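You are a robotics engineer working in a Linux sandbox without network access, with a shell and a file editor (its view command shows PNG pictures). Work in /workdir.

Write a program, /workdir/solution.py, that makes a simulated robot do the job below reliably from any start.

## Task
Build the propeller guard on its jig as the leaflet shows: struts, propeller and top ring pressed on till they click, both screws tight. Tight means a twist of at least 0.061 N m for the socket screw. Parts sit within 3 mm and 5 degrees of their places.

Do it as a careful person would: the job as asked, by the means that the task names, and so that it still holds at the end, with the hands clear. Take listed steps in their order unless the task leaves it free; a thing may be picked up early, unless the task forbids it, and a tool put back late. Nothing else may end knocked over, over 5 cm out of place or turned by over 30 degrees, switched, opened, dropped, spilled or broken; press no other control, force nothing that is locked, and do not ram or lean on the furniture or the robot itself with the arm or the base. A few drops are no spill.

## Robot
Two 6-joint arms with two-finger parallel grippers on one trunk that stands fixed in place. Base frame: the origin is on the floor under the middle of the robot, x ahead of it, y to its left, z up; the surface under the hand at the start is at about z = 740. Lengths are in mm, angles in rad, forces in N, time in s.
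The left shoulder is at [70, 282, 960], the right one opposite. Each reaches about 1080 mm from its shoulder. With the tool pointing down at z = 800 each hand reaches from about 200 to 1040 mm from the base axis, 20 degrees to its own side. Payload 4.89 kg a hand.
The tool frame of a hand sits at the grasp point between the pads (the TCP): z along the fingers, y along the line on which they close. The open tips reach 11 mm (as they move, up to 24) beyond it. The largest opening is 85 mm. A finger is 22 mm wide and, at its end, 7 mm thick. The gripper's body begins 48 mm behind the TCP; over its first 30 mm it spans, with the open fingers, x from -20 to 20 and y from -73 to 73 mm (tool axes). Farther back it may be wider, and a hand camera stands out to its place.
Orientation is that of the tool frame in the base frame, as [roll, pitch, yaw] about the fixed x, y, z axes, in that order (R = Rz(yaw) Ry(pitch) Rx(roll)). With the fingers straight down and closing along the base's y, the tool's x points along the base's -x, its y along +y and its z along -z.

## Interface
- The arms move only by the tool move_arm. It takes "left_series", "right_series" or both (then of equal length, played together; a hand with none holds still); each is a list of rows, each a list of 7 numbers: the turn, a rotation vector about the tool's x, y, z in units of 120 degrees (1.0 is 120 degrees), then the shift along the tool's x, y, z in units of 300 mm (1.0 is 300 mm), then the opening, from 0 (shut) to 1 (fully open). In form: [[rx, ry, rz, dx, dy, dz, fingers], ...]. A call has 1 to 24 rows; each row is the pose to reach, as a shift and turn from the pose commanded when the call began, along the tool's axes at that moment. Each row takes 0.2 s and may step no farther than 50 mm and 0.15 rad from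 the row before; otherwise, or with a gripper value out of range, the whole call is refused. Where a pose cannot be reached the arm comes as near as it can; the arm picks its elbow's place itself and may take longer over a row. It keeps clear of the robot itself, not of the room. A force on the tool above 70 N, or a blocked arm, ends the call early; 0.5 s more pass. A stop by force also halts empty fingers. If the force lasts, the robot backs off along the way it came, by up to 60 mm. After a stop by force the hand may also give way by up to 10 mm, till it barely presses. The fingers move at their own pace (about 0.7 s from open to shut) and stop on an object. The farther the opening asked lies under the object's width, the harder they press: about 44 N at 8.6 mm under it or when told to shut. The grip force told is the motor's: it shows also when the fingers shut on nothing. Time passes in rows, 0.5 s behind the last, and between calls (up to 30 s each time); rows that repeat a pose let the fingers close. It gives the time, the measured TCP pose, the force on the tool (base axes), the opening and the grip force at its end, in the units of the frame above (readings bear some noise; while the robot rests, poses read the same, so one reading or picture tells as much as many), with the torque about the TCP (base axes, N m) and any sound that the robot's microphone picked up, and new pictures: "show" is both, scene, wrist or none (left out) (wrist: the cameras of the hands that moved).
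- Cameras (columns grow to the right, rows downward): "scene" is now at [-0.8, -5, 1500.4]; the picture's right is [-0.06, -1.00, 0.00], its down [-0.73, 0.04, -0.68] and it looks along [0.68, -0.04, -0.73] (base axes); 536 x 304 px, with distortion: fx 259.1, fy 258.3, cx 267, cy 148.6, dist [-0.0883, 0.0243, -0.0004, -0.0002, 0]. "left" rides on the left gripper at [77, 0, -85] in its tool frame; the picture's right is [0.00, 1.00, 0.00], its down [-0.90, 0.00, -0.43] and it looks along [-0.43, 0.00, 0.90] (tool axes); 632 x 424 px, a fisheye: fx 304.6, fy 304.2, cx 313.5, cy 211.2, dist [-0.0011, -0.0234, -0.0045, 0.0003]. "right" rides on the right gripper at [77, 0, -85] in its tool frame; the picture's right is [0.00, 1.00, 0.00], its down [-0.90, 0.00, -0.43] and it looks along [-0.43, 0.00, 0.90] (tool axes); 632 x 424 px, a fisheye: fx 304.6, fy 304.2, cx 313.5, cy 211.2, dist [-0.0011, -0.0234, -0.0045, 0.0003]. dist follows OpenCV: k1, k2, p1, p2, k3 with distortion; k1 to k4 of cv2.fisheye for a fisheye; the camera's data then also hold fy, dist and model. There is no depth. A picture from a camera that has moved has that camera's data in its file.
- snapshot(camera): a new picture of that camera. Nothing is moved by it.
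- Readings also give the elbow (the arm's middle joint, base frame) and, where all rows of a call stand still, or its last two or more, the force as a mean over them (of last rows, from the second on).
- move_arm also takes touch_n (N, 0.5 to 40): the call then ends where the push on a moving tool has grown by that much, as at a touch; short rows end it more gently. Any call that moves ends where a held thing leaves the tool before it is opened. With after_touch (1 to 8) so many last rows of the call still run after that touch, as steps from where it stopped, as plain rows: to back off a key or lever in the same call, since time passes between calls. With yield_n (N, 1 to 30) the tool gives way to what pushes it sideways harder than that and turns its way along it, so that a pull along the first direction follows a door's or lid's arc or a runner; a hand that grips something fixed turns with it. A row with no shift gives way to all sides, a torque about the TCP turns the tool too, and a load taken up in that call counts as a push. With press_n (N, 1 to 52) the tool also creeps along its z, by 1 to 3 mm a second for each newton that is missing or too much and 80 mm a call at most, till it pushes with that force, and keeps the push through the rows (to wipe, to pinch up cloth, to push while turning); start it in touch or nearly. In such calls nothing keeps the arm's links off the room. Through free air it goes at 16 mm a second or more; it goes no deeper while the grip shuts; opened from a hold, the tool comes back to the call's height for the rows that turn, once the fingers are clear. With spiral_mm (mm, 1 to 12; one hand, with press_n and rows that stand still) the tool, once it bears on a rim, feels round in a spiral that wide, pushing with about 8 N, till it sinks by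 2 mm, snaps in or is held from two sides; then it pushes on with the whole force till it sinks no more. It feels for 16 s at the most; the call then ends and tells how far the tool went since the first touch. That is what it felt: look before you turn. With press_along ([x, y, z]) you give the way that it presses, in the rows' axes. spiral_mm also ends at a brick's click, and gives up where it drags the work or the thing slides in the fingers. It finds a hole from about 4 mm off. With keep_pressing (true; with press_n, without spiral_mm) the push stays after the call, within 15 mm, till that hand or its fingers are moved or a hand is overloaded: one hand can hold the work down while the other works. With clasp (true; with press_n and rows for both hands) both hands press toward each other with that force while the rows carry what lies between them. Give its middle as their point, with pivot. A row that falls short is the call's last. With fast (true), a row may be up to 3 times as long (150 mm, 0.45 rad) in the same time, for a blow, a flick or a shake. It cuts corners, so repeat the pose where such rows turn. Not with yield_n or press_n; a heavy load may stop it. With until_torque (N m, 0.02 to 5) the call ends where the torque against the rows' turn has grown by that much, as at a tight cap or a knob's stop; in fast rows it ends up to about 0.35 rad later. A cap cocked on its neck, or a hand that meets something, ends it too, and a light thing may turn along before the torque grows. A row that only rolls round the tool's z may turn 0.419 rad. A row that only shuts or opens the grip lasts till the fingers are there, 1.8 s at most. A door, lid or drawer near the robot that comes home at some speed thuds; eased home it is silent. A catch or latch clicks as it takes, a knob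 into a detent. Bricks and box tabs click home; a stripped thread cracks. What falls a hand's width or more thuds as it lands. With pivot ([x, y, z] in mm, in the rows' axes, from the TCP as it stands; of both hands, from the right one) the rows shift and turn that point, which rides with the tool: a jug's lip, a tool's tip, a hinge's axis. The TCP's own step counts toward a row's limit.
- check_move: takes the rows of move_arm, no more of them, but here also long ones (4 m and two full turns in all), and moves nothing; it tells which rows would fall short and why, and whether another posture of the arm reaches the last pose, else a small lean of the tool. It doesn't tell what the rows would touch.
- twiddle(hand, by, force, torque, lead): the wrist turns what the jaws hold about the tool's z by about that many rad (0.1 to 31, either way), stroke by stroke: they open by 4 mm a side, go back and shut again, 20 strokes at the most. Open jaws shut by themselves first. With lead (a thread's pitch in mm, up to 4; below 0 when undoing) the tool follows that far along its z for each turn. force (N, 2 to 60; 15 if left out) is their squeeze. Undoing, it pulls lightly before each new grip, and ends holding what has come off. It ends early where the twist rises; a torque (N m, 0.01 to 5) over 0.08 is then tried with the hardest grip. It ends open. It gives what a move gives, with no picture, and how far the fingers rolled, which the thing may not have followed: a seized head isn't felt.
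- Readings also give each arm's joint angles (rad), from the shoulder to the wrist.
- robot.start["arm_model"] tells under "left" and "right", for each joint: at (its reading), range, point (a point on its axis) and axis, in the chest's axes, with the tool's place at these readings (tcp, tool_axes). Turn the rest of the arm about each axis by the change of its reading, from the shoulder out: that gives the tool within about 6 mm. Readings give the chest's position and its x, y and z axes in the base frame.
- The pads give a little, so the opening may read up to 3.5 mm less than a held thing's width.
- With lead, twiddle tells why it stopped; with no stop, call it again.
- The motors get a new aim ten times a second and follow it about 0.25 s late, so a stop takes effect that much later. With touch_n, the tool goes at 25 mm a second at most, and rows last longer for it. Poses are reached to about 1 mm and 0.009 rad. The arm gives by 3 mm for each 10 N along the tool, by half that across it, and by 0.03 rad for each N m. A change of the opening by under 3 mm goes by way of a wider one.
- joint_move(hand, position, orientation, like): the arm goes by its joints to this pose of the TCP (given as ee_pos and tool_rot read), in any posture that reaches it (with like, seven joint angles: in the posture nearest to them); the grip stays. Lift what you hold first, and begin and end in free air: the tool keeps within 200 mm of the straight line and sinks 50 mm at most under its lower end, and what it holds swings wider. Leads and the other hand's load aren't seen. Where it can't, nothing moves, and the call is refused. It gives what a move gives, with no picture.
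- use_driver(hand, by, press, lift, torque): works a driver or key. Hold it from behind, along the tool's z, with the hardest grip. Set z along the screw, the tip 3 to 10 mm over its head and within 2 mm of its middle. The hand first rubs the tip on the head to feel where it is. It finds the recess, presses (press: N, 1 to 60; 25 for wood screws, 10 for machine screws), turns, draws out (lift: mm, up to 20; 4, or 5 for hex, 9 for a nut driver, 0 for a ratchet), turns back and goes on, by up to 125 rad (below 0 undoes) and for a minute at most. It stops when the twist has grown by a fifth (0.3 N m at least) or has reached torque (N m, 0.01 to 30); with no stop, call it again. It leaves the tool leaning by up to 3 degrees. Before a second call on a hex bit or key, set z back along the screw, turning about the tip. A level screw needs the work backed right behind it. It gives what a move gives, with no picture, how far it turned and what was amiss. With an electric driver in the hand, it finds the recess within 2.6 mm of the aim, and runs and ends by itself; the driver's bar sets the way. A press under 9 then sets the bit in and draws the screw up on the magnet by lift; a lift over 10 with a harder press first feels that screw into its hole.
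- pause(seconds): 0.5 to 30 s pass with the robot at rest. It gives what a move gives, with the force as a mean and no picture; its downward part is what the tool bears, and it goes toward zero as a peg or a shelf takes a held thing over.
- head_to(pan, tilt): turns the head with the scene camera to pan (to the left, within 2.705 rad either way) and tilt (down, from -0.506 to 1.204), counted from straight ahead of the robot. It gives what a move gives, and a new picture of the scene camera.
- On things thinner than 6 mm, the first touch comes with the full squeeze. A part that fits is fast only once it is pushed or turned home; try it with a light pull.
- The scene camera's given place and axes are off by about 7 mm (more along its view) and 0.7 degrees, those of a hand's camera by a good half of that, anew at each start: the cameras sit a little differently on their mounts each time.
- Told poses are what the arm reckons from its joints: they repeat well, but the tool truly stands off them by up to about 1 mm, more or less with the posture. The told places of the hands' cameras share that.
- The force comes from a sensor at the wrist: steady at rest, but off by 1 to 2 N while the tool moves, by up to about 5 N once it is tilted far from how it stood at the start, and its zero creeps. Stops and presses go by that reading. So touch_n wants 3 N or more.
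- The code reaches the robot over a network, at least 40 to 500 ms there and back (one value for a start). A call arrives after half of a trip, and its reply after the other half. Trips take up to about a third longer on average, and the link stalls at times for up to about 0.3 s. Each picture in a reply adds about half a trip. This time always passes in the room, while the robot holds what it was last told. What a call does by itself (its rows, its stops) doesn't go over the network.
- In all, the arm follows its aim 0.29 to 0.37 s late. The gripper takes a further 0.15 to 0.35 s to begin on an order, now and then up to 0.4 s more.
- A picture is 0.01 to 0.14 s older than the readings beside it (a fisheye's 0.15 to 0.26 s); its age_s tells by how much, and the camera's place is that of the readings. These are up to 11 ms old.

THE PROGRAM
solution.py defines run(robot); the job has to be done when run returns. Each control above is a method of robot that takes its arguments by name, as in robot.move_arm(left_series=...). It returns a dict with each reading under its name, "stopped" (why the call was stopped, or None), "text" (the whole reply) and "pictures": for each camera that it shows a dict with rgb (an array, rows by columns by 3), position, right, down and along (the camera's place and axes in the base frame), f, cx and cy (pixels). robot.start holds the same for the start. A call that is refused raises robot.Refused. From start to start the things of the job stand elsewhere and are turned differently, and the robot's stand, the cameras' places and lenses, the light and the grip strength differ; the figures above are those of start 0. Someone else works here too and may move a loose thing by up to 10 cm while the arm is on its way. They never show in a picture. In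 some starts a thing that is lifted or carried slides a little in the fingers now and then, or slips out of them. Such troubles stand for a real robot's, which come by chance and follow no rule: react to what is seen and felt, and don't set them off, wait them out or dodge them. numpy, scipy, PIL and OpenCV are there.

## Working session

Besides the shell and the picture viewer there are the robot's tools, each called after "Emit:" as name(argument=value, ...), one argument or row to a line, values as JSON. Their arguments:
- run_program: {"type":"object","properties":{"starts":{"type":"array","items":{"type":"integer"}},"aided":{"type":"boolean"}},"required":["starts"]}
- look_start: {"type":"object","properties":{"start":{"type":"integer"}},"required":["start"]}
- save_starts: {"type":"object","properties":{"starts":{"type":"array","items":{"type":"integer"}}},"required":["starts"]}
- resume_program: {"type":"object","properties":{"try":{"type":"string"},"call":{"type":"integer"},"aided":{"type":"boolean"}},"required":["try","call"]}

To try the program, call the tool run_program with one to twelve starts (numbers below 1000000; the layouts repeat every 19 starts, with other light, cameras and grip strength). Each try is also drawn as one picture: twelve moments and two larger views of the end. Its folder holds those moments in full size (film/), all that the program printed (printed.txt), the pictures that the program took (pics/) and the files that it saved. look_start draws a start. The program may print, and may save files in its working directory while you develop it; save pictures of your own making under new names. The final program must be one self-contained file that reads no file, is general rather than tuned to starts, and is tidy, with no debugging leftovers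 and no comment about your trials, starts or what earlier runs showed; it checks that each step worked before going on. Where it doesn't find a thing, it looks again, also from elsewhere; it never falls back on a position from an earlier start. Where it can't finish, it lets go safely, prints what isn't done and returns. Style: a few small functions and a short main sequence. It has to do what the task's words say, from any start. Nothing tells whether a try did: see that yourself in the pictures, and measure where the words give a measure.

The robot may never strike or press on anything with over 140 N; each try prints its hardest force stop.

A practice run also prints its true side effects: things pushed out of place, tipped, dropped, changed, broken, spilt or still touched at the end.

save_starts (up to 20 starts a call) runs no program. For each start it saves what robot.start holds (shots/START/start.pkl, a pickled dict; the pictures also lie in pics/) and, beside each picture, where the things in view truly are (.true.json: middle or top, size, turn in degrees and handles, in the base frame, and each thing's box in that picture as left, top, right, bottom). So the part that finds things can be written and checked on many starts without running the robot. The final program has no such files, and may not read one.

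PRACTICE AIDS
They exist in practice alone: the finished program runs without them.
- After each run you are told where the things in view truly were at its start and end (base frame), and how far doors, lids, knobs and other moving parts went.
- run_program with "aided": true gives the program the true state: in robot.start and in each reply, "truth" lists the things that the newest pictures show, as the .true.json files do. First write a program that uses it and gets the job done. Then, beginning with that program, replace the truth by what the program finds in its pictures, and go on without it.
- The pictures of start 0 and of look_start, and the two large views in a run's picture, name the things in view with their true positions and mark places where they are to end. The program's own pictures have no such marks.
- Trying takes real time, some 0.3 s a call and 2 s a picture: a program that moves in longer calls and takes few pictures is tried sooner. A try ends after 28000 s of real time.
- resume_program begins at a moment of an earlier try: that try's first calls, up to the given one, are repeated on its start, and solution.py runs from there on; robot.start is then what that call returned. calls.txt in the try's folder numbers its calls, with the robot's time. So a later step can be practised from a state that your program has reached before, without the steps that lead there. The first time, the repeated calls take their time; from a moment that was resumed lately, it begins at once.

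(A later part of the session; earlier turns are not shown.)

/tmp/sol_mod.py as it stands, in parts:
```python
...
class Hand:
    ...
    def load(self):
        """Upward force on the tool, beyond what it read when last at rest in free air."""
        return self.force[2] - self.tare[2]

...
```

Emit:
run_program(
  starts=[1026,1029,1031,1038,1034,1043],
)

```text
start 1026: the program ran to its end; ended at 1414 s after 520 calls; force stops 0; side effects: none; picture: runs/049_start1026/film.png
truly, at the start (base frame, mm): spoked middle ring middle [789.0, 328.0, 751.0], turned -94.0 degrees; carbon arm tube middle [587.0, 20.0, 760.0], turned -90.0 degrees; motor clamp middle [585.0, -216.0, 761.0], turned -101.0 degrees; guard strut middle [593.0, 408.0, 802.0], turned -90.0 degrees; guard strut middle [593.0, 362.0, 802.0], turned -90.0 degrees; guard strut middle [593.0, 317.0, 802.0], turned -90.0 degrees; guard strut middle [593.0, 272.0, 802.0], turned -90.0 degrees; guard strut middle [593.0, 227.0, 802.0], turned -90.0 degrees; guard strut middle [593.0, 182.0, 802.0], turned -90.0 degrees; socket screw middle [825.0, -149.0, 750.0], turned -173.0 degrees; socket screw middle [777.0, 171.0, 750.0], turned 120.0 degrees; white propeller middle [850.0, -388.0, 755.0], turned 113.0 degrees; top guard ring middle [790.0, -344.0, 747.0], turned -81.0 degrees; red hex key middle [885.0, -172.0, 797.0], turned -90.0 degrees; lower guard ring middle [763.0, 0.0, 754.0], turned -90.0 degrees
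truly, at the end (base frame, mm): spoked middle ring middle [764.0, 0.0, 802.0], turned -90.0 degrees; carbon arm tube middle [764.0, -65.0, 805.0], turned -90.0 degrees; motor clamp middle [764.0, 1.0, 827.0], turned -90.0 degrees; guard strut middle [713.0, 88.0, 807.0], turned -124.0 degrees; guard strut middle [814.0, 88.0, 807.0], turned -151.0 degrees; guard strut middle [662.0, 0.0, 807.0], turned -109.0 degrees; guard strut middle [864.0, 0.0, 807.0], turned -115.0 degrees; guard strut middle [713.0, -87.0, 807.0], turned -117.0 degrees; guard strut middle [814.0, -87.0, 807.0], turned -113.0 degrees; socket screw middle [793.0, 1.0, 812.0], turned -171.0 degrees; socket screw middle [735.0, 0.0, 812.0], turned 85.0 degrees; white propeller middle [764.0, 1.0, 848.0], turned -90.0 degrees; top guard ring middle [763.0, 0.0, 859.0], turned -30.0 degrees

start 1029: the program ran to its end; ended at 1582 s after 602 calls; force stops 0; side effects: none; picture: runs/049_start1029/film.png
truly, at the start (base frame, mm): spoked middle ring middle [735.0, 184.0, 751.0], turned -89.0 degrees; carbon arm tube middle [623.0, -67.0, 750.0], turned -91.0 degrees; motor clamp middle [628.0, -268.0, 761.0], turned 164.0 degrees; guard strut middle [593.0, 308.0, 802.0], turned -90.0 degrees; guard strut middle [593.0, 262.0, 802.0], turned -90.0 degrees; guard strut middle [593.0, 217.0, 802.0], turned -90.0 degrees; guard strut middle [593.0, 172.0, 802.0], turned -90.0 degrees; guard strut middle [593.0, 127.0, 802.0], turned -90.0 degrees; guard strut middle [593.0, 82.0, 802.0], turned -90.0 degrees; socket screw middle [677.0, 54.0, 750.0], turned -118.0 degrees; white propeller middle [763.0, -463.0, 748.0], turned 117.0 degrees; top guard ring middle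 [787.0, -476.0, 747.0], turned -69.0 degrees; lower guard ring middle [763.0, -100.0, 754.0], turned -90.0 degrees; red hex key middle [885.0, -272.0, 797.0], turned -90.0 degrees
truly, at the end (base frame, mm): spoked middle ring middle [762.0, -99.0, 802.0], turned -90.0 degrees; carbon arm tube middle [762.0, -166.0, 805.0], turned -90.0 degrees; motor clamp middle [763.0, -100.0, 827.0], turned 90.0 degrees; guard strut middle [712.0, -12.0, 807.0], turned -111.0 degrees; guard strut middle [813.0, -12.0, 807.0], turned -97.0 degrees; guard strut middle [662.0, -100.0, 807.0], turned -116.0 degrees; guard strut middle [864.0, -100.0, 807.0], turned 118.0 degrees; guard strut middle [712.0, -187.0, 807.0], turned -117.0 degrees; guard strut middle [813.0, -187.0, 807.0], turned -117.0 degrees; socket screw middle [733.0, -99.0, 812.0], turned 142.0 degrees; socket screw middle [791.0, -99.0, 812.0], turned -136.0 degrees; white propeller middle [763.0, -100.0, 848.0], turned 90.0 degrees; top guard ring middle [763.0, -100.0, 859.0], turned -30.0 degrees
Trying again: stopped in row 2 (right hand): the held thing left the tool; the commanded pose is now the measured one

start 1031: the program ran to its end; ended at 1588 s after 545 calls; force stops 0; side effects: none; picture: runs/049_start1031/film.png
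truly, at the start (base frame, mm): spoked middle ring middle [733.0, 140.0, 751.0], turned -90.0 degrees; carbon arm tube middle [567.0, -112.0, 750.0], turned -90.0 degrees; motor clamp middle [581.0, -247.0, 761.0], turned -66.0 degrees; guard strut middle [593.0, 308.0, 802.0], turned -90.0 degrees; guard strut middle [593.0, 262.0, 802.0], turned -90.0 degrees; guard strut middle [593.0, 217.0, 802.0], turned -90.0 degrees; guard strut middle [593.0, 172.0, 802.0], turned -90.0 degrees; guard strut middle [593.0, 127.0, 802.0], turned -90.0 degrees; guard strut middle [593.0, 82.0, 802.0], turned -90.0 degrees; socket screw middle [546.0, 23.0, 750.0], turned -18.0 degrees; white propeller middle [675.0, -380.0, 754.0], turned 81.0 degrees; top guard ring middle [743.0, -440.0, 747.0], turned -90.0 degrees; lower guard ring middle [763.0, -100.0, 754.0], turned -90.0 degrees; red hex key middle [885.0, -272.0, 797.0], turned -90.0 degrees
truly, at the end (base frame, mm): spoked middle ring middle [763.0, -100.0, 802.0], turned -90.0 degrees; carbon arm tube middle [763.0, -166.0, 805.0], turned -90.0 degrees; motor clamp middle [763.0, -100.0, 827.0], turned -90.0 degrees; guard strut middle [713.0, -12.0, 807.0], turned -118.0 degrees; guard strut middle [814.0, -12.0, 807.0], turned -116.0 degrees; guard strut middle [662.0, -100.0, 807.0], turned -144.0 degrees; guard strut middle [864.0, -100.0, 807.0], turned -124.0 degrees; guard strut middle [713.0, -187.0, 807.0], turned -120.0 degrees; guard strut middle [814.0, -187.0, 807.0], turned -120.0 degrees; socket screw middle [734.0, -100.0, 812.0], turned 171.0 degrees; socket screw middle [792.0, -100.0, 812.0], turned -48.0 degrees; white propeller middle [763.0, -100.0, 848.0], turned -90.0 degrees; top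 guard ring middle [763.0, -100.0, 859.0], turned -90.0 degrees

start 1038: the program ran to its end; ended at 1667 s after 564 calls; force stops 0; side effects: none; picture: runs/049_start1038/film.png
truly, at the start (base frame, mm): spoked middle ring middle [829.0, 393.0, 751.0], turned -102.0 degrees; carbon arm tube middle [587.0, 70.0, 760.0], turned -90.0 degrees; motor clamp middle [583.0, -97.0, 761.0], turned 90.0 degrees; guard strut middle [593.0, 458.0, 802.0], turned -90.0 degrees; guard strut middle [593.0, 412.0, 802.0], turned -90.0 degrees; guard strut middle [593.0, 367.0, 802.0], turned -90.0 degrees; guard strut middle [593.0, 322.0, 802.0], turned -90.0 degrees; guard strut middle [593.0, 277.0, 802.0], turned -90.0 degrees; guard strut middle [593.0, 232.0, 802.0], turned -90.0 degrees; socket screw middle [780.0, 239.0, 750.0], turned -137.0 degrees; socket screw middle [545.0, 215.0, 750.0], turned 104.0 degrees; white propeller middle [813.0, -317.0, 751.0], turned -26.0 degrees; top guard ring middle [725.0, -274.0, 747.0], turned -73.0 degrees; red hex key middle [885.0, -122.0, 797.0], turned -90.0 degrees; lower guard ring middle [763.0, 50.0, 754.0], turned -90.0 degrees
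truly, at the end (base frame, mm): spoked middle ring middle [763.0, 50.0, 802.0], turned -90.0 degrees; carbon arm tube middle [763.0, -16.0, 805.0], turned -90.0 degrees; motor clamp middle [763.0, 50.0, 827.0], turned 90.0 degrees; guard strut middle [712.0, 138.0, 807.0], turned -116.0 degrees; guard strut middle [813.0, 138.0, 807.0], turned -106.0 degrees; guard strut middle [662.0, 50.0, 807.0], turned -119.0 degrees; guard strut middle [864.0, 50.0, 807.0], turned -108.0 degrees; guard strut middle [712.0, -37.0, 807.0], turned -106.0 degrees; guard strut middle [813.0, -37.0, 807.0], turned -109.0 degrees; socket screw middle [734.0, 50.0, 812.0], turned -177.0 degrees; socket screw middle [792.0, 50.0, 812.0], turned 73.0 degrees; white propeller middle [763.0, 50.0, 848.0], turned -90.0 degrees; top guard ring middle [763.0, 50.0, 859.0], turned -30.0 degrees

start 1034: the program ran to its end; ended at 1450 s after 554 calls; force stops 0; side effects: none; picture: runs/049_start1034/film.png
truly, at the start (base frame, mm): spoked middle ring middle [785.0, 368.0, 751.0], turned 104.0 degrees; carbon arm tube middle [662.0, -171.0, 750.0], turned -176.0 degrees; motor clamp middle [549.0, -265.0, 761.0], turned -8.0 degrees; guard strut middle [593.0, 408.0, 802.0], turned -90.0 degrees; guard strut middle [593.0, 362.0, 802.0], turned -90.0 degrees; guard strut middle [593.0, 317.0, 802.0], turned -90.0 degrees; guard strut middle [593.0, 272.0, 802.0], turned -90.0 degrees; guard strut middle [593.0, 227.0, 802.0], turned -90.0 degrees; guard strut middle [593.0, 182.0, 802.0], turned -90.0 degrees; socket screw middle [770.0, 209.0, 750.0], turned 164.0 degrees; socket screw middle [771.0, -157.0, 750.0], turned -108.0 degrees; white propeller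 middle [804.0, -335.0, 749.0], turned -41.0 degrees; top guard ring middle [723.0, -313.0, 747.0], turned -90.0 degrees; lower guard ring middle [763.0, 0.0, 754.0], turned -90.0 degrees; red hex key middle [885.0, -172.0, 797.0], turned -90.0 degrees
truly, at the end (base frame, mm): spoked middle ring middle [763.0, 1.0, 802.0], turned -90.0 degrees; carbon arm tube middle [763.0, -66.0, 805.0], turned -90.0 degrees; motor clamp middle [763.0, 1.0, 827.0], turned 90.0 degrees; guard strut middle [712.0, 88.0, 807.0], turned -115.0 degrees; guard strut middle [813.0, 88.0, 807.0], turned -115.0 degrees; guard strut middle [662.0, 0.0, 807.0], turned -117.0 degrees; guard strut middle [864.0, 0.0, 807.0], turned -121.0 degrees; guard strut middle [712.0, -87.0, 807.0], turned -110.0 degrees; guard strut middle [813.0, -87.0, 807.0], turned -116.0 degrees; socket screw middle [734.0, 1.0, 812.0], turned 124.0 degrees; socket screw middle [792.0, 1.0, 812.0], turned -133.0 degrees; white propeller middle [763.0, 1.0, 848.0], turned 90.0 degrees; top guard ring middle [763.0, 0.0, 859.0], turned -90.0 degrees

start 1043: the program ran to its end; ended at 1471 s after 561 calls; force stops 0; side effects: none; picture: runs/049_start1043/film.png
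truly, at the start (base frame, mm): spoked middle ring middle [772.0, 295.0, 751.0], turned 4.0 degrees; carbon arm tube middle [706.0, 108.0, 750.0], turned -11.0 degrees; motor clamp middle [536.0, -284.0, 761.0], turned 143.0 degrees; guard strut middle [543.0, 308.0, 802.0], turned -90.0 degrees; guard strut middle [543.0, 262.0, 802.0], turned -90.0 degrees; guard strut middle [543.0, 217.0, 802.0], turned -90.0 degrees; guard strut middle [543.0, 172.0, 802.0], turned -90.0 degrees; guard strut middle [543.0, 127.0, 802.0], turned -90.0 degrees; guard strut middle [543.0, 82.0, 802.0], turned -90.0 degrees; socket screw middle [751.0, 60.0, 750.0], turned 8.0 degrees; white propeller middle [704.0, -483.0, 753.0], turned 58.0 degrees; top guard ring middle [730.0, -454.0, 747.0], turned -95.0 degrees; red hex key middle [835.0, -272.0, 797.0], turned -90.0 degrees; lower guard ring middle [713.0, -100.0, 754.0], turned -90.0 degrees; leaflet middle [998.0, -146.0, 873.0], turned -95.0 degrees
truly, at the end (base frame, mm): spoked middle ring middle [712.0, -100.0, 802.0], turned -90.0 degrees; carbon arm tube middle [713.0, -167.0, 805.0], turned -90.0 degrees; motor clamp middle [712.0, -100.0, 827.0], turned 90.0 degrees; guard strut middle [662.0, -13.0, 807.0], turned -116.0 degrees; guard strut middle [763.0, -13.0, 807.0], turned -115.0 degrees; guard strut middle [612.0, -100.0, 807.0], turned -116.0 degrees; guard strut middle [814.0, -100.0, 807.0], turned -125.0 degrees; guard strut middle [662.0, -188.0, 807.0], turned -125.0 degrees; guard strut middle [763.0, -188.0, 807.0], turned -114.0 degrees; socket screw middle [741.0, -100.0, 812.0], turned -52.0 degrees; socket screw middle [683.0, -100.0, 812.0], turned -145.0 degrees; white propeller middle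 [712.0, -100.0, 848.0], turned 90.0 degrees; top guard ring middle [713.0, -100.0, 859.0], turned -90.0 degrees
Trying again: the hex key does not go in
```

View /workdir/runs/049_start1043/film.png

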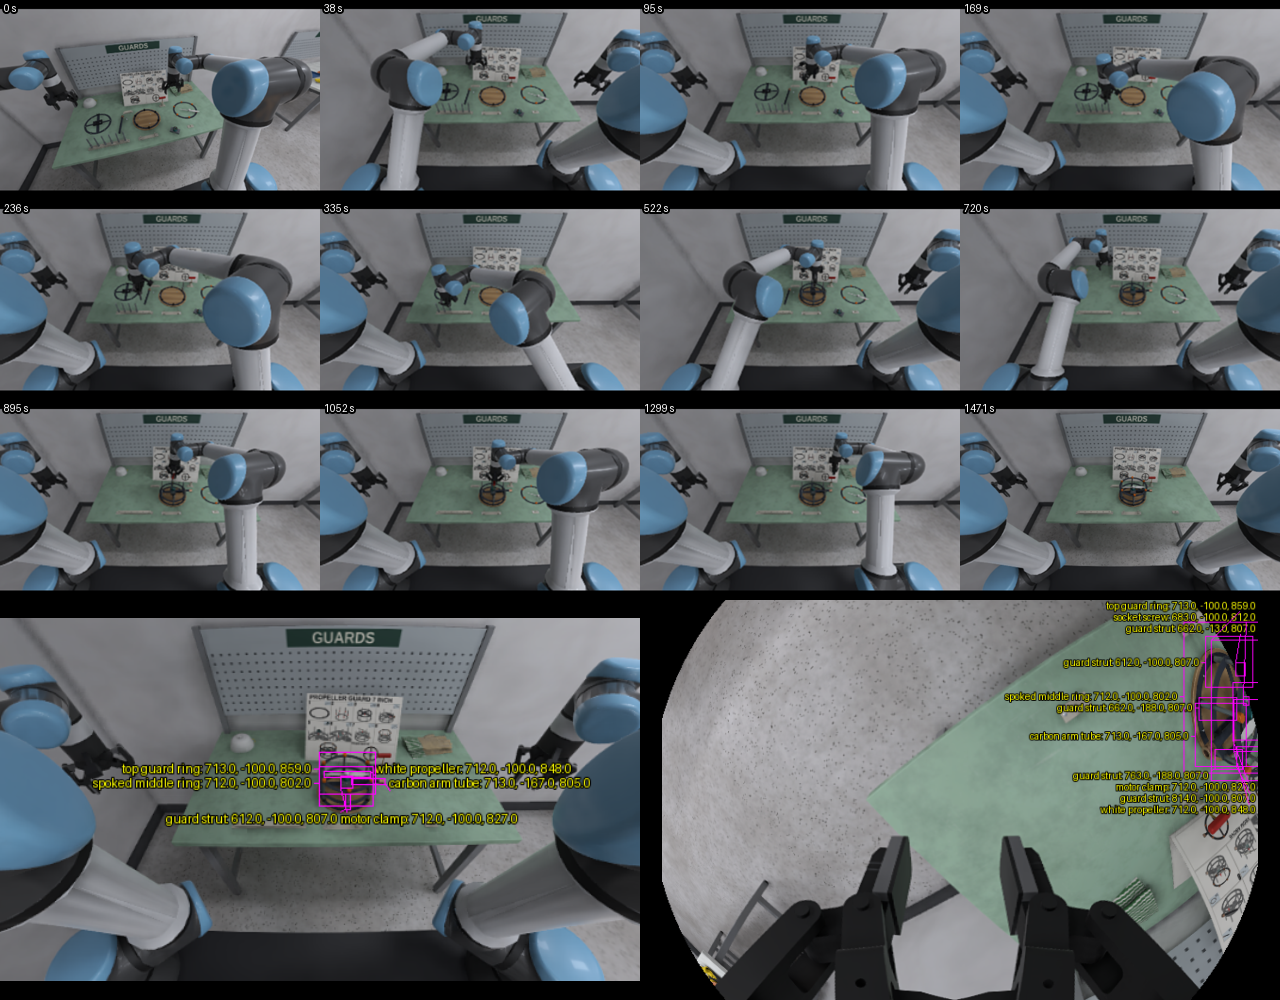

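```bash
cd /workdir/runs; ls 049_start1043 049_start1043/film; for r in 049_*; do echo == $r; cat $r/printed.txt; done; sed -n 1,5p 049_start1043/calls.txt | cut -c1-300; grep -n "until_torque" 049_start1043/calls.txt | cut -c1-260 | tail -8
```

```text
049_start1043:
calls.txt
film
film.png
pics
printed.txt
solution.py

049_start1043/film:
00_0s.png
01_38s.png
02_95s.png
03_169s.png
04_236s.png
05_335s.png
06_522s.png
07_720s.png
08_895s.png
09_1052s.png
10_1299s.png
11_1471s.png
== 049_start1026
== 049_start1029
Trying again: stopped in row 2 (right hand): the held thing left the tool; the commanded pose is now the measured one
== 049_start1031
== 049_start1034
== 049_start1038
== 049_start1043
Trying again: the hex key does not go in
1 2.0 s move_arm
2 3.0 s move_arm
3 5.6 s move_arm
4 6.7 s move_arm
5 8.0 s head_to
```

```bash
cd /workdir/runs/049_start1043; ls pics | grep png | tail -50 | tr '\n' ' '; echo; sed -n 400,520p calls.txt | awk '{printf "%s:%s ", $1,$2}'; cat /workdir/dev/mont.py; cat pics/$(ls pics | grep json | tail -1)
```

```text
340_left.png 350_left.png 359_left.png 360_left.png 366_right.png 367_right.png 371_right.png 380_right.png 381_right.png 385_right.png 393_right.png 400_right.png 408_right.png 416_right.png 423_right.png 436_right.png 443_right.png 451_right.png 458_right.png 466_right.png 473_right.png 481_right.png 492_right.png 495_right.png 497_right.png 500_right.png 502_right.png 506_right.png 508_right.png 511_right.png 513_right.png 516_right.png 518_right.png 521_right.png 537_right.png 538_right.png 542_right.png 551_right.png 552_right.png 556_right.png 564_right.png 565_right.png 568_right.png 569_right.png 573_right.png 583_right.png 592_right.png 593_right.png 597_right.png 608_right.png 
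400:1072.6 401:1075.1 402:1080.3 403:1084.7 404:1088.0 405:1093.2 406:1098.2 407:1100.8 408:1103.2 409:1108.4 410:1112.8 411:1116.0 412:1121.3 413:1126.3 414:1128.9 415:1131.5 416:1136.7 417:1141.2 418:1144.4 419:1149.6 420:1154.7 421:1157.2 422:1159.7 423:1164.9 424:1169.3 425:1172.6 426:1178.0 427:1183.0 428:1185.6 429:1188.2 430:1191.1 431:1192.5 432:1195.8 433:1197.0 434:1199.1 435:1200.3 436:1202.5 437:1204.1 438:1206.3 439:1209.0 440:1211.1 441:1212.6 442:1214.3 443:1216.5 444:1219.1 445:1221.4 446:1222.8 447:1224.7 448:1226.9 449:1229.5 450:1231.8 451:1233.2 452:1235.1 453:1237.3 454:1240.0 455:1242.2 456:1243.6 457:1245.3 458:1247.5 459:1250.1 460:1252.2 461:1253.7 462:1255.3 463:1257.6 464:1260.2 465:1262.2 466:1263.6 467:1265.3 468:1266.4 469:1267.6 470:1268.6 471:1269.8 472:1272.7 473:1275.5 474:1277.7 475:1279.2 476:1280.4 477:1281.4 478:1283.6 479:1284.7 480:1286.5 481:1287.5 482:1289.7 483:1294.4 484:1299.4 485:1301.2 486:1303.4 487:1306.2 488:1308.4 489:1310.9 490:1312.5 491:1313.7 492:1315.1 493:1319.4 494:1320.4 495:1322.6 496:1327.1 497:1329.7 498:1330.9 499:1333.7 500:1335.9 501:1338.5 502:1340.8 503:1343.1 504:1344.5 505:1345.7 506:1346.7 507:1348.5 508:1350.8 509:1355.5 510:1358.7 511:1359.8 512:1362.0 513:1366.7 514:1372.9 515:1377.9 516:1380.1 517:1382.5 518:1384.7 519:1386.9 520:1388.3 import sys
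from PIL import Image, ImageDraw
def mont(files, out, cols=2, scale=1.0, crop=None, rot=0):
    ims=[]
    for f in files:
        im=Image.open(f).convert('RGB')
        if crop: im=im.crop(crop)
        if rot: im=im.rotate(rot, expand=True)
        im=im.resize((int(im.width*scale),int(im.height*scale)),Image.LANCZOS)
        ImageDraw.Draw(im).text((3,3),f.split('/')[-1],fill=(255,255,0))
        ims.append(im)
    w=max(i.width for i in ims);h=max(i.height for i in ims)
    W=Image.new('RGB',(w*cols,h*((len(ims)+cols-1)//cols)))
    for k,i in enumerate(ims): W.paste(i,((k%cols)*w,(k//cols)*h))
    W.save(out)
if __name__=='__main__':
    import argparse
    a=argparse.ArgumentParser();a.add_argument('files',nargs='+');a.add_argument('-o',default='/tmp/m.png');a.add_argument('-c',type=int,default=2);a.add_argument('-s',type=float,default=1);a.add_argument('-r',type=int,default=0);a.add_argument('--crop')
    a=a.parse_args()
    mont(a.files,a.o,a.c,a.s,tuple(map(int,a.crop.split(','))) if a.crop else None,a.r)
{"position": [594.3, -51.8, 986.9], "right": [-0.4978, 0.8673, 0.0029], "down": [0.7824, 0.4476, 0.4329], "along": [0.3742, 0.2178, -0.9014], "f": 304.6, "cx": 313.5, "cy": 211.2, "fy": 304.2, "dist": [-0.0011, -0.0234, -0.0045, 0.0003], "model": "fisheye", "age_s": 0.251}
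```

```bash
cd /workdir/runs/049_start1043/pics; python /workdir/dev/mont.py 481_right.png 492_right.png 495_right.png 497_right.png 500_right.png 518_right.png 521_right.png 537_right.png 538_right.png -c 3 -s 0.8; for k in 481 492 495 497 500 502 506 508 511 513 516 518 521 537; do python -c "
import json;d=json.load(open('${k}_right.json'));print($k,d['position'])"; done; cat /workdir/src/b_parts.py | sed -n 1,200p
```

```text
481 [757.4, -117.4, 1018.0]
492 [833.8, -347.1, 979.1]
495 [831.8, -349.2, 965.4]
497 [833.5, -347.8, 980.0]
500 [832.0, -348.9, 965.7]
502 [833.1, -347.9, 980.5]
506 [831.9, -348.1, 965.9]
508 [833.7, -347.7, 980.6]
511 [832.6, -347.9, 966.2]
513 [832.6, -348.6, 979.2]
516 [830.1, -349.5, 966.3]
518 [833.4, -347.7, 980.6]
521 [832.2, -349.6, 967.8]
537 [787.6, -334.1, 993.4]


# ---------------------------------------------------------------- the parts and the hand

GREEN, ANY, METAL, DARK, GREY, PALE, WARM, TEAL, RED = range(9)
HOLES = circle(101, 0, 6)[:, :2]
MISSES = np.r_[np.zeros((2, 3)), circle(0.9, 0, 4), circle(1.8, 0, 8)]


def fingertip(opening):
    """How far the fingertips reach beyond the TCP."""
    return np.interp(opening, (20, 40, 72, 85), (24, 22, 15, 11))


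def hand_boxes(shut, opened):
    """The room that the gripper takes in the tool frame while its opening lies between these two."""
    tip, near, far = fingertip(shut), shut / 2, opened / 2
    knuckle = 64 + opened / 8
    finger = [(11, far + 7, tip - 6, tip), (11, far + 12, tip - 38, tip - 6), (20, far + 22, tip - 45, tip - 38),
              (20, min(far + 34, 75), tip - 60, tip - 45), (20, knuckle, -49, min(tip - 60, -40))]
    boxes = [box(-x, x, side * near, side * y, z0, z1) for x, y, z0, z1 in finger for side in (1, -1)]
    return boxes + [box(-20, 20, -knuckle, knuckle, -90, -48)]


@dataclass(eq=False)
class Grasp:
    """A pinch at a point of a part, `inset` behind the fingertips and `aside` from the middle of the pads.
    One that is not `exact` serves only to move the part; a `skew` one turns the part as the fingers shut."""
    point: tuple
    width: float
    inset: float
    turn: float = 0.0
    lean: float = 0.0
    aside: float = 0.0
    skew: float = 0.0
    tip: float = 0.0
    cost: float = 0.0
    exact: bool = True

    def __post_init__(self):
        turn, lean, skew, tip = np.radians((self.turn, self.lean, self.skew, self.tip))
        self.opening = min(self.width + 12 + 12 * abs(np.sin(2 * skew)), 85)
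        self.tool = (shift(*self.point) @ spin(turn) @ frame(turn=(0, lean, 0)) @ spin(skew) @ frame(turn=(0, tip, 0))
                     @ DOWN @ shift(-self.aside, 0, self.inset - fingertip(self.width)))


@dataclass(eq=False)
class Part:
    """`pieces` are convex. `marks` are points with the colour that shows there. `rests` are the ways in which
    it stands or lies over the table, tipped by `wobble` or so, and `fallen` those after a fall. It looks the
    same after 1 / `turns` of a turn. It may be let go `drop` over its seat. Of a part that mirrors the table, only
    the `face` has an outline while it stands."""
    name: str
    pieces: list
    marks: list
    grasps: list = field(default_factory=list)
    rests: list = field(default_factory=lambda: [np.eye(4)])
    fallen: list = field(default_factory=list)
    face: list = None
    turns: int = 1
    wobble: float = 0.01
    loose_turn: float = 0.01
    drop: float = 2.5
    clicks: bool = False
    dark: bool = True

    def __post_init__(self):
        self.corners = np.concatenate(self.pieces)
        self.middle = (self.corners.min(0) + self.corners.max(0)) / 2
        self.radius = norm(self.corners - self.middle, axis=1).max()

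    def at(self, pose):
        return [apply(pose, piece) for piece in self.pieces]

    def span(self, pose):
        """Heights of the lowest and the highest point over the table."""
        return np.percentile(apply(pose, self.corners)[:, 2] - TABLE, (0, 100))

    def laid(self, pose, height=0.0):
        """The pose, tipped to the nearest way of resting and set down at this height over the table."""
        tilt = min((tilt_of(rest) for rest in self.rests[:1] + self.fallen), key=lambda tilt: abs(tilt - tilt_of(pose)))
        across, middle = np.cross((0, 0, 1), pose[:3, 2]), apply(pose, self.middle)
        pose = frame(middle, across * (tilt - tilt_of(pose)) / max(norm(across), 1e-6)) @ shift(*-middle) @ pose
        return shift(z=height - self.span(pose)[0]) @ pose


def lying(height, middle, lean=90.0):
    """Rest of a part on its side, with the point `middle` of its axis at this height."""
    return frame((0, 0, height), (np.radians(lean), 0, 0)) @ shift(z=-middle)


def axis(z0, z1, count):
    return np.linspace((0, 0, z0), (0, 0, z1), count)


def sleeve(radius, z0, z1, count):
    return np.concatenate([circle(radius, z, 8) for z in np.linspace(z0, z1, count)])


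def spokes(xs, ys, z):
    return np.array([(x, y, z) for x in xs for y in ys], float)


def blades():
    stations = ((9, 5.3), (18, 6.6), (30, 9.4), (45, 9.8), (60, 8.6), (75, 6.5), (85, 3.7), (89, 0.9))
    cuts = [[(r, half * np.cos(0.4 - r / 318), 5 + half * np.sin(0.4 - r / 318) + skin)
             for half in (-chord, chord) for skin in (-0.6, 0.6)] for r, chord in stations]
    return [np.array(a + b) * (side, side, 1) for a, b in zip(cuts, cuts[1:]) for side in (1, -1)]


def handle():
    corner = np.concatenate([circle(5 * np.cos(a), 5 * np.sin(a), 8) for a in np.linspace(-1.57, 1.57, 5)])
    return np.concatenate([corner + point for point in box(-25.6, 25.6, -2.7, 2.7, 91.6, 97.4)])


BAND = hoop(2.5) + [rod(9.5, 0, 2.5, x, y) for x, y in HOLES]
BESIDE_BAND = np.r_[circle(86, 1, 18), circle(117, 1, 18)]
LOWER_RING = Part(
    "lower ring", BAND + [rod(8, 0, 11.7, x, y) for x, y in HOLES],
    [(DARK, circle(101, 1, 24)), (WARM, np.r_[circle(84, 0, 18), circle(40, 0, 6)]), (GREEN, circle(128, -8, 18))],
    rests=[shift(z=8.5)], turns=72)
STRUT = Part(
    "strut", [rod(4, 0, 8), rod(6.5, 8, 39), rod(4.5, 39, 101), rod(3, 101, 108), rod(3, 108, 110, top=2)],
    [(GREY, axis(3, 56, 6)), (GREY, axis(64, 107, 5)), (GREY, axis(11, 105, 2))]
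    + [(GREEN, axis(20, 100, 5) + (x, 0, 0)) for x in (-13, 13)],
    [Grasp((0, 0, 70), 9, 14, lean=lean, cost=abs(lean) / 15) for lean in (0, 15, -15)]
    + [Grasp((0, 0, z), 9 if z > 39 else 13, 3.3, lean=-45, aside=-7.7, cost=5) for z in (30, 55, 70, 85)]
    + [Grasp((0, 0, z), 9 if z > 39 else 13, 2.5, lean=side + lean, aside=-lean / 5.5, exact=False,
             cost=abs(z - 50) / 20 + lean / 15) for z in (20, 52, 70, 90) for side in (90, -90) for lean in (0, 30)],
    rests=[shift(z=7)], fallen=[lying(5.6, 55, 91.5)], turns=24, clicks=True, dark=False)
MIDDLE_RING = Part(
    "middle ring", BAND + [box(-96, 96, -6, 6, 0, 2.5), box(-11, 11, -96, 96, 0, 2.5), box(-36, 36, -20, 20, 0, 15),
                           box(-12, 12, -107, -95, 0, 14.5)],
    [(DARK, circle(101, 1, 24)), (GREEN, BESIDE_BAND), (DARK, spokes((-28, 28), (-13, 13), 12)),
     (DARK, np.r_[spokes((-80, -60, 60, 80), (0,), 1), spokes((-7, 7), (-75, -45, 45, 75), 1)]),
     (GREEN, np.r_[spokes((-75, 75), (-13, 13), 1), spokes((-19, 19), (-70, 70), 1)])],
    [Grasp((0, 0, 9), 72, 4.3, turn=turn, lean=lean, cost=abs(lean) / 10)
     for turn in (90, 270) for lean in (0, 8, -8, 16, -16)]
    + [Grasp((x, 0, 10), 40, 4, turn=turn, lean=lean, aside=lean / 4, exact=False, cost=4 + abs(lean) / 10)
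       for x in (17, -17, 25, -25) for turn in (0, 180) for lean in (0, 8, -8, 20, -20)]
    + [Grasp((0, -101, 9), 24, 4, turn=turn, lean=lean, exact=False, cost=9)
       for turn in (90, 270) for lean in (0, 15, -15)])
TUBE = Part(
    "tube", [rod(8, -85, 65), rod(12, 65, 85)],
    [(DARK, axis(-78, 58, 10)), (WARM, axis(69, 81, 3)), (GREEN, sleeve(22, -60, 60, 3)), (DARK, axis(-82, 61, 2)),
     (GREEN, axis(-91, 93, 2))],
    [Grasp((0, 0, z), 16, inset, lean=side * (90 + lean), cost=abs(lean) / 10 + (z < 0) + 2 * (inset < 5))
     for z in (15, -15) for inset in (6.5, 3.5) for side in (1, -1) for lean in (0, 15, -15)]
    + [Grasp((0, 0, z), 24 if z > 65 else 16, 4, lean=lean, cost=abs(z) / 15, exact=False)
       for z in (50, 75, 82, -45, -60, -70, -80) for lean in (90, -90)],
    rests=[lying(10, 0, 88.5), lying(20, 0)], turns=36, wobble=0.03, drop=3.5, dark=False)
CLAMP = Part(
    "motor clamp", [box(-36, 36, -20, 20, 0, 12), rod(17.4, 12, 33), rod(2.5, 33, 42.5)],
    [(ANY, spokes((-31, -22, 22, 31), (-15, 15), 10)), (TEAL, circle(15, 28, 12)),
     (GREEN, np.r_[spokes((-44, 44), (-12, 12), 4), spokes((-26, 26), (-28, 28), 4)])],
    [Grasp((0, 0, 23), 34.8, 8.5 - abs(lean) / 6, turn=turn, lean=lean, cost=abs(lean) / 10)
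     for turn in (0, 45, 90, 135) for lean in (0, 15, -15)]
    + [Grasp((0, 0, 25), 34.8, 3.5, turn=turn, lean=-45, aside=-4, exact=False, cost=4) for turn in (0, 90)]
    + [Grasp((0, 0, 26), 34.8, 6, turn=turn, lean=lean, exact=False, cost=12)
       for turn in (0, 45, 90, 135) for lean in (90, -90)]
    + [Grasp((x, 0, 7), 40, 6, lean=lean, exact=False, cost=lean / 6) for x in (18, 0) for lean in range(105, 181, 15)],
    fallen=[lying(19.5, 12, 97)], turns=2, loose_turn=0.05, dark=False)
SCREW = Part(
    "screw", [rod(2.5, 0, 16), rod(4.25, 16, 21)],
    [(METAL, axis(4, 19, 6)), (GREEN, axis(-8, 29, 2))] + [(GREEN, sleeve(10, 2, 14, 2)[k::8]) for k in range(8)],
    [Grasp((0, 0, 18.5), 8.5, 10 - abs(lean) / 5, lean=lean, aside=aside, cost=abs(lean) / 8)
     for aside in (5, -5) for lean in (0, 12, -12, 24, -24, 36, -36)]
    + [Grasp((0, 0, 18.5), 8.5, 1, aside=5, exact=False, cost=6),
       Grasp((0, 0, 18.5), 8.5, 2.4, lean=-42, aside=-8.8, exact=False)]
    + [Grasp((0, 0, z), width, inset, lean=lean, aside=aside, skew=skew, tip=tip, exact=False,
             cost=9 + min(abs(skew), 45) / 15 + abs(tip) / 12)
       for z, width, inset, skews in ((18.5, 8.5, 2.4, (0, 15, -15, 30, -30)), (10.5, 21, 1.8, (90,))) for skew in skews
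       for lean in (84, -84) for aside, tip in ((0, 0), (7, 0), (-7, 0), (-8, 10), (8, -10), (-9, 24), (9, -24))]
    + [Grasp((0, 0, 5), 5, 1.5, lean=84 * side, aside=-7 * side, exact=False, cost=12) for side in (1, -1)],
    fallen=[lying(3.5, 10.5, 84)], face=[rod(3.9, 20.8, 21)], turns=24, drop=9.0, dark=False)
PROPELLER = Part(
    "propeller", [rod(10, 0, 13.2), rod(10, 13.2, 17.2, top=4.8)] + blades(),
    [(PALE, spokes((-55, -35, 0, 35, 55), (0,), 6)), (PALE, circle(6, 8, 8)),
     (PALE, spokes((-80, -65, 65, 80), (0,), 5)), (GREEN, spokes((-70, -45, 45, 70), (-17, 17), 5)),
     (GREEN, spokes((-95, 95), (0,), 5)), (GREEN, np.r_[spokes((-8, 8), (-17, 17), 8), axis(-7, 25, 2)])],
    [Grasp((0, 0, 7), 20, inset, turn=turn, cost=5 - inset + abs(turn) / 15)
     for inset in (5, 2) for turn in (0, 18, -18)]
    + [Grasp((0, 0, 11), 20, 2, turn=turn, cost=8 + abs(turn) / 30, exact=False) for turn in (0, 30, -30, 60, -60, 90)],
    rests=[np.eye(4)] + [frame((0, 0, 12), (roll, 0, 0)) @ shift(z=-7) for roll in (-0.45, 0.45)],
    fallen=[lying(10, 8.6), lying(11, 8.6, 143), lying(8.6, 8.6, 180)],
    turns=2, wobble=0.15, loose_turn=0.1, clicks=True, dark=False)
TOP_RING = Part(
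    "top ring", BAND + [rod(7.9, 0, 13, x, y) for x, y in HOLES],
    [(DARK, circle(101, 1, 24)[np.arange(24) % 4 > 0]), (WARM, circle(101, 10, 6)), (GREEN, BESIDE_BAND)],
    [Grasp((101, 0, 8.5), 15.8, 4.7, turn=turn) for turn in (90, 270)], turns=6, loose_turn=0.05, drop=4.0)
KEY = Part(
    "hex key", [rod(1.9, 0.3, 88), handle()],
    [(RED, spokes((-25, -12, 0, 12, 25), (-4, 4), 99)), (ANY, axis(60, 80, 3)),
     (GREEN, np.r_[spokes((-24, 0, 24), (-15, 15), 99), spokes((-38, 38), (0,), 99)])],
    [Grasp((0, 0, 95), 16, 24)]
    + [Grasp((0, 0, 95), 60, 4.2, turn=90, lean=-45, aside=-6.8, cost=5)]
    + [Grasp((0, 0, 95), 60, 5, turn=90, lean=lean, exact=False) for lean in (90, -90)]
    + [Grasp((19, 0, 95), 16, 5, turn=90, lean=lean, skew=90, exact=False, cost=3) for lean in (90, -90, 115, -65)]
    + [Grasp((0, 0, z), 4.3, 3, turn=90, lean=lean, aside=aside, exact=False, cost=2)
       for z, lean, aside in ((65, 135, -8), (65, 90, 0), (65, -90, 0), (35, 90, 0), (35, -90, 0))]
```

View /tmp/m.png

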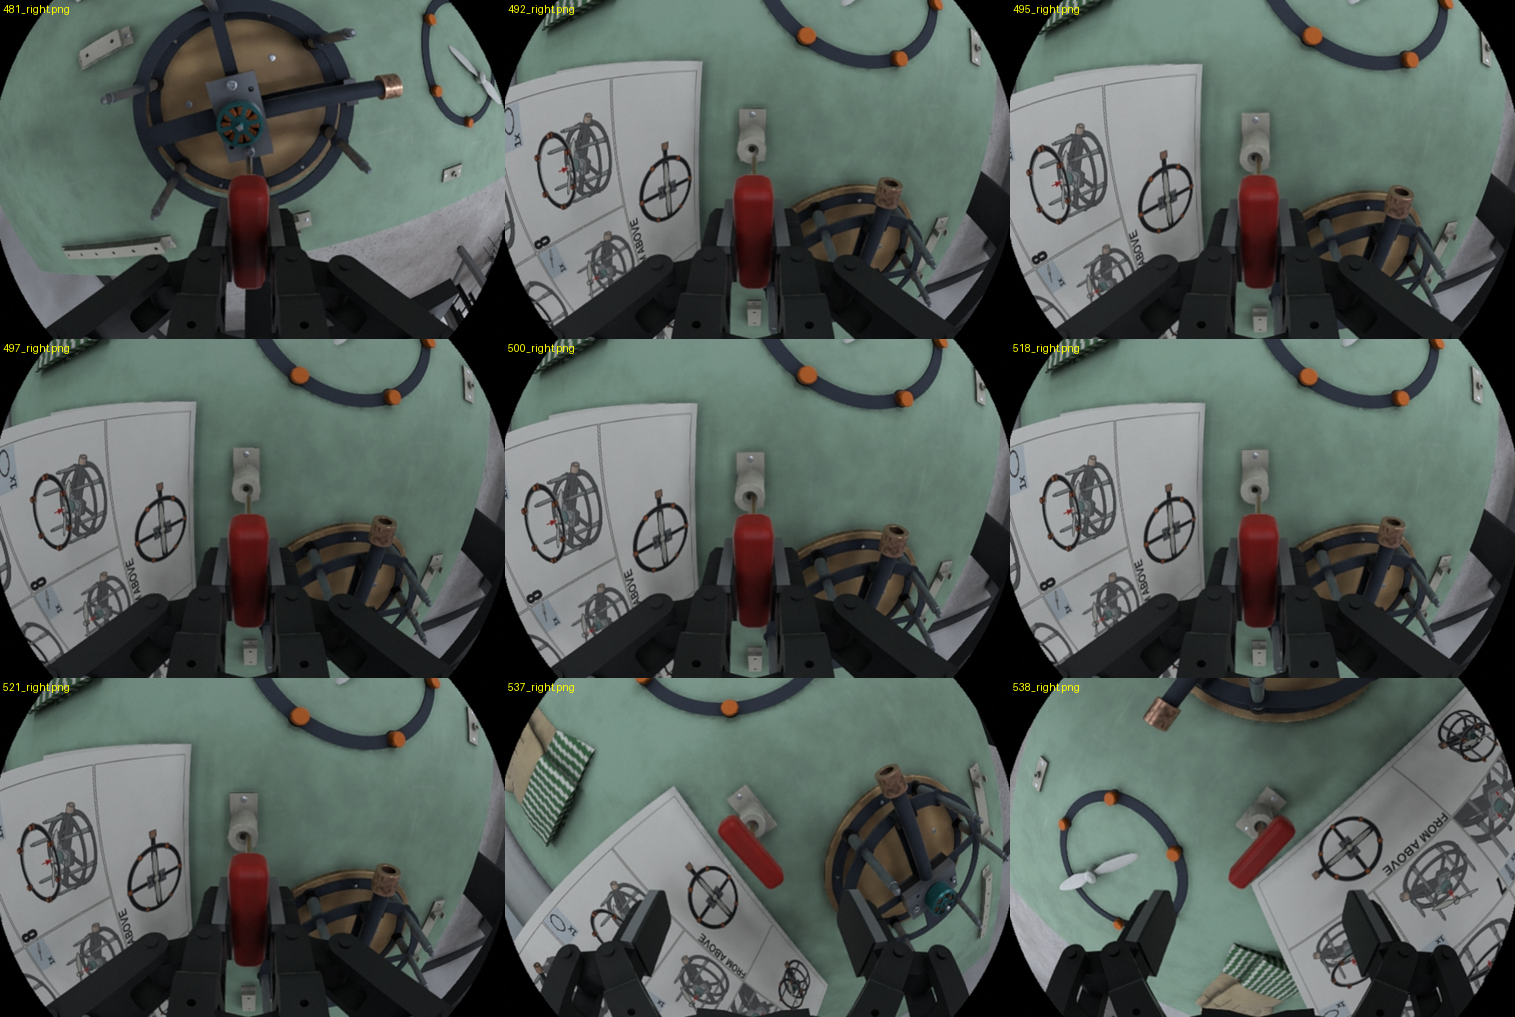

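```bash
cd /workdir/runs/049_start1043/pics; python /workdir/dev/mont.py 495_right.png 500_right.png 506_right.png 511_right.png 516_right.png 521_right.png -c 6 -s 3 --crop 275,130,355,250; cd /workdir/runs; for r in 04[0-3]_* 03[1-3]_*; do [ -f $r/notes.txt ] && { echo == $r; grep -E "identify.*hex key|take.*hex key|touch hex key|gauge" $r/notes.txt | cut -c1-170 | head -8; }; done | head -120
```

```text
== 040_start57
[96] take hex key [ 883.2 -171.7  796.5] 0.53 [ 0.04 -0.61 -0.04]
[111] touch hex key True -0.24 [ 0.1 -1.   0.6] 
[120] take hex key [ 888.6 -171.8  796.5] 0.51 [-0.26 -0.22 -0.03]
[123] touch hex key True -0.51 [0.3 0.5 0.6] 
== 040_start60
[88] take hex key [ 883.4 -272.   796.5] 0.51 [-0.27 -0.08 -0.01]
== 040_start66
[86] take hex key [ 782.9 -171.6  796.5] 0.59 [ 0.53 -0.35 -0.02]
[98] touch hex key True -0.57 [ 3.3 -0.9 -0.4] 
[103] take hex key [ 782.1 -170.7  796.4] 0.58 [ 0.4  -0.25 -0.04]
[109] touch hex key True -0.35 [ 0.3 -0.6 -0.4] 
[118] take hex key [ 788.2 -171.3  796.4] 0.58 [ 0.07 -0.36 -0.08]
[121] touch hex key True -0.01 [0.6 0.  0.4] 
== 040_start67
[83] take hex key [ 734.  -222.2  796.4] 0.58 [ 0.43 -0.53 -0.04]
[99] touch hex key True 0.21 [ 2.2 -0.2  2.6] 
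== 040_start68
[83] take hex key [ 783.2 -271.8  796.5] 0.56 [-0.1  -0.2  -0.05]
[90] touch hex key True -1.89 [1.7 0.6 1. ] 
[95] take hex key [ 785.  -272.1  796.5] 0.57 [ 0.04 -0.04 -0.04]
[107] touch hex key True 0.11 [-0.8  0.1  1.6] 
== 040_start69
== 041_start64
[83] take hex key [ 783.1 -271.8  796.3] 0.88 [-0.43 -0.45 -0.07]
[85] gauge [-0.26 -0.45 95.29] [-0.02 -0.17 43.94] 0.86
[98] touch hex key True -0.23 [1.7 1.  0.8] 
== 041_start70
[86] take hex key [ 783.2 -221.6  796.4] 0.94 [-0.68  0.36 -0.01]
[88] gauge [ 0.21 -0.27 94.78] [ 0.18 -0.1  43.43] 0.78
[97] touch hex key True 2.02 [ 1.1 -0.9 -0.2] 
[102] take hex key [ 781.9 -222.1  796.4] 0.95 [-0.43  0.39 -0.02]
[104] gauge [-0.9  -0.28 94.62] [-0.39 -0.1  43.27] 0.81
[109] touch hex key True 0.69 [ 0.8 -0.2  0.4] 
== 041_start71
[87] take hex key [ 883.3 -172.6  796.2] 0.9 [-0.12 -0.63 -0.12]
[89] gauge [-0.21 -0.36 95.14] [ 0.01 -0.15 43.79] 0.77
[98] touch hex key True -0.48 [ 4.1 -1.2  1.6] 
[103] take hex key [ 885.2 -172.3  796.3] 0.9 [-0.19 -0.32 -0.09]
[105] gauge [ 0.47  0.17 94.96] [ 0.35  0.19 43.61] 0.89
[110] touch hex key True 5.5 [ 3.5 -1.8 -1. ] 
[112] touch hex key True -0.24 [ 1.9 -2.4  0.1] 
== 041_start72
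[86] take hex key [ 783.  -321.5  796.4] 0.88 [-0.19  0.1   0.08]
[88] gauge [-0.16  0.83 95.02] [ 0.02  0.43 43.67] 0.73
[102] touch hex key True -0.0 [ 1.1 -1.   1.1] 
== 041_start73
[106] take hex key [ 883.7 -323.   796.5] 0.94 [-0.05 -0.02  0.11]
[108] gauge [-0.33  0.55 94.77] [-0.09  0.32 43.42] 0.87
[122] touch hex key False 0.33 [ 5.3 -1.2  3.9] 
== 041_start75
[98] take hex key [ 883.6 -223.4  796.3] 0.9 [ 0.05 -0.01 -0.09]
[100] gauge [-0.02 -0.52 94.56] [ 0.02 -0.33 43.21] 0.8
[105] touch hex key True -0.37 [4.2 0.9 0. ] 
[110] take hex key [ 883.  -223.8  796.3] 0.9 [-0.02  0.12 -0.1 ]
[112] gauge [-0.73 -0.53 94.81] [-0.37 -0.33 43.46] 0.85
[122] touch hex key True 0.4 [ 3.2  0.2 -0.2] 
== 042_start76
== 042_start79
[0] SPEC {7: [0.09], 8: [0.6], 9: [1.08], 10: [0.19], 'gauge': [0.32], 12: [0.01]}
== 042_start82
[0] SPEC {6: [1.12], 8: [0.58], 11: [0.27], 'gauge': [0.79], 12: [0.58], 13: [0.45]}
== 042_start88
[0] SPEC {5: [1.04], 8: [0.45], 9: [0.74], 'gauge': [1.19], 12: [0.77]}
== 042_start90
[0] SPEC {7: [0.47], 8: [0.02], 9: [0.91], 10: [0.49], 'gauge': [0.59], 12: [0.03]}
[265] take hex key [ 883.3 -170.8  796.3] 0.82 [-0.56  0.46 -0.08]
== 042_start93
[0] SPEC {7: [0.7], 'gauge': [0.7]}
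== 043_start100
== 043_start102
[0] SPEC {11: [0.2], 'gauge': [0.1], 12: [-0.4]}
== 043_start107
[0] SPEC {8: [-0.37], 11: [0.13], 'gauge': [0.43], 13: [0.48]}
[107] take hex key [ 883.3 -121.8  796.3] 0.92 [-0.21 -0.22 -0.07]
[114] take hex key [ 960.1 -122.3  791.2] 0.86 [ 0.26 -0.12  0.11]
[117] take hex key [ 614.5 -128.7  753.2] 0.88 [ 0.7   0.04 -0.01]
[119] gauge [59.25 -0.72 82.02] [23.61 -0.39 45.06] 0.99
[120] touch hex key True 0.85 [-0.2 -0.6 -2.7] 
== 043_start111
[0] SPEC {'gauge': [-0.07], 12: [0.47], 13: [-0.02]}
[88] take hex key [ 883.9 -321.7  796.5] 0.96 [ 0.35 -0.31  0.17]
[153] take hex key [ 882.7 -320.6  796.5] 0.93 [ 0.24 -0.23  0.17]
[155] gauge [-1.69  1.01 94.6 ] [-0.66  0.67 43.26] 0.94
[156] touch hex key True 0.6 [ 0.8 -0.2  0.2] 
== 043_start95
[0] SPEC {10: [-0.4], 'gauge': [0.25], 12: [0.4]}
[106] take hex key [ 883.4 -171.7  796.3] 0.91 [-0.16 -0.02 -0.05]
[113] take hex key [ 883.9 -169.3  796.3] 0.87 [-0.14  0.27 -0.01]
[115] gauge [ 1.58 -0.37 95.09] [ 0.71 -0.1  43.75] 0.92
[116] touch hex key False 0.11 [3.9 0.1 4.3] 
== 043_start98
[0] SPEC {7: [0.34], 9: [0.16], 10: [0.44], 'gauge': [-0.28], 13: [0.37]}
[242] take hex key [ 883.5 -272.8  796.3] 0.87 [-0.21 -0.28 -0.03]
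[253] take hex key [ 887.9 -270.1  796.3] 0.81 [ 0.1   0.07 -0.07]
[255] gauge [ 3.47  0.39 95.28] [ 1.55  0.24 43.97] 0.96
== 031_start26
[178] take hex key [ 782.6 -271.8  796.5] 0.59 [-0.51 -0.01 -0.04]
== 033_start46
[93] take hex key [ 883.8 -172.4  796.4] 0.57 [ 0.53 -0.73 -0.06]
[109] touch hex key True 2.07 [ 1.5  0.3 -1. ] 
== 033_start55
[122] take hex key [ 833.3 -272.5  796.5] 0.57 [-0.16 -0.66 -0.04]
[138] touch hex key True 0.33 [ 0.6 -0.5  1.4] 
```

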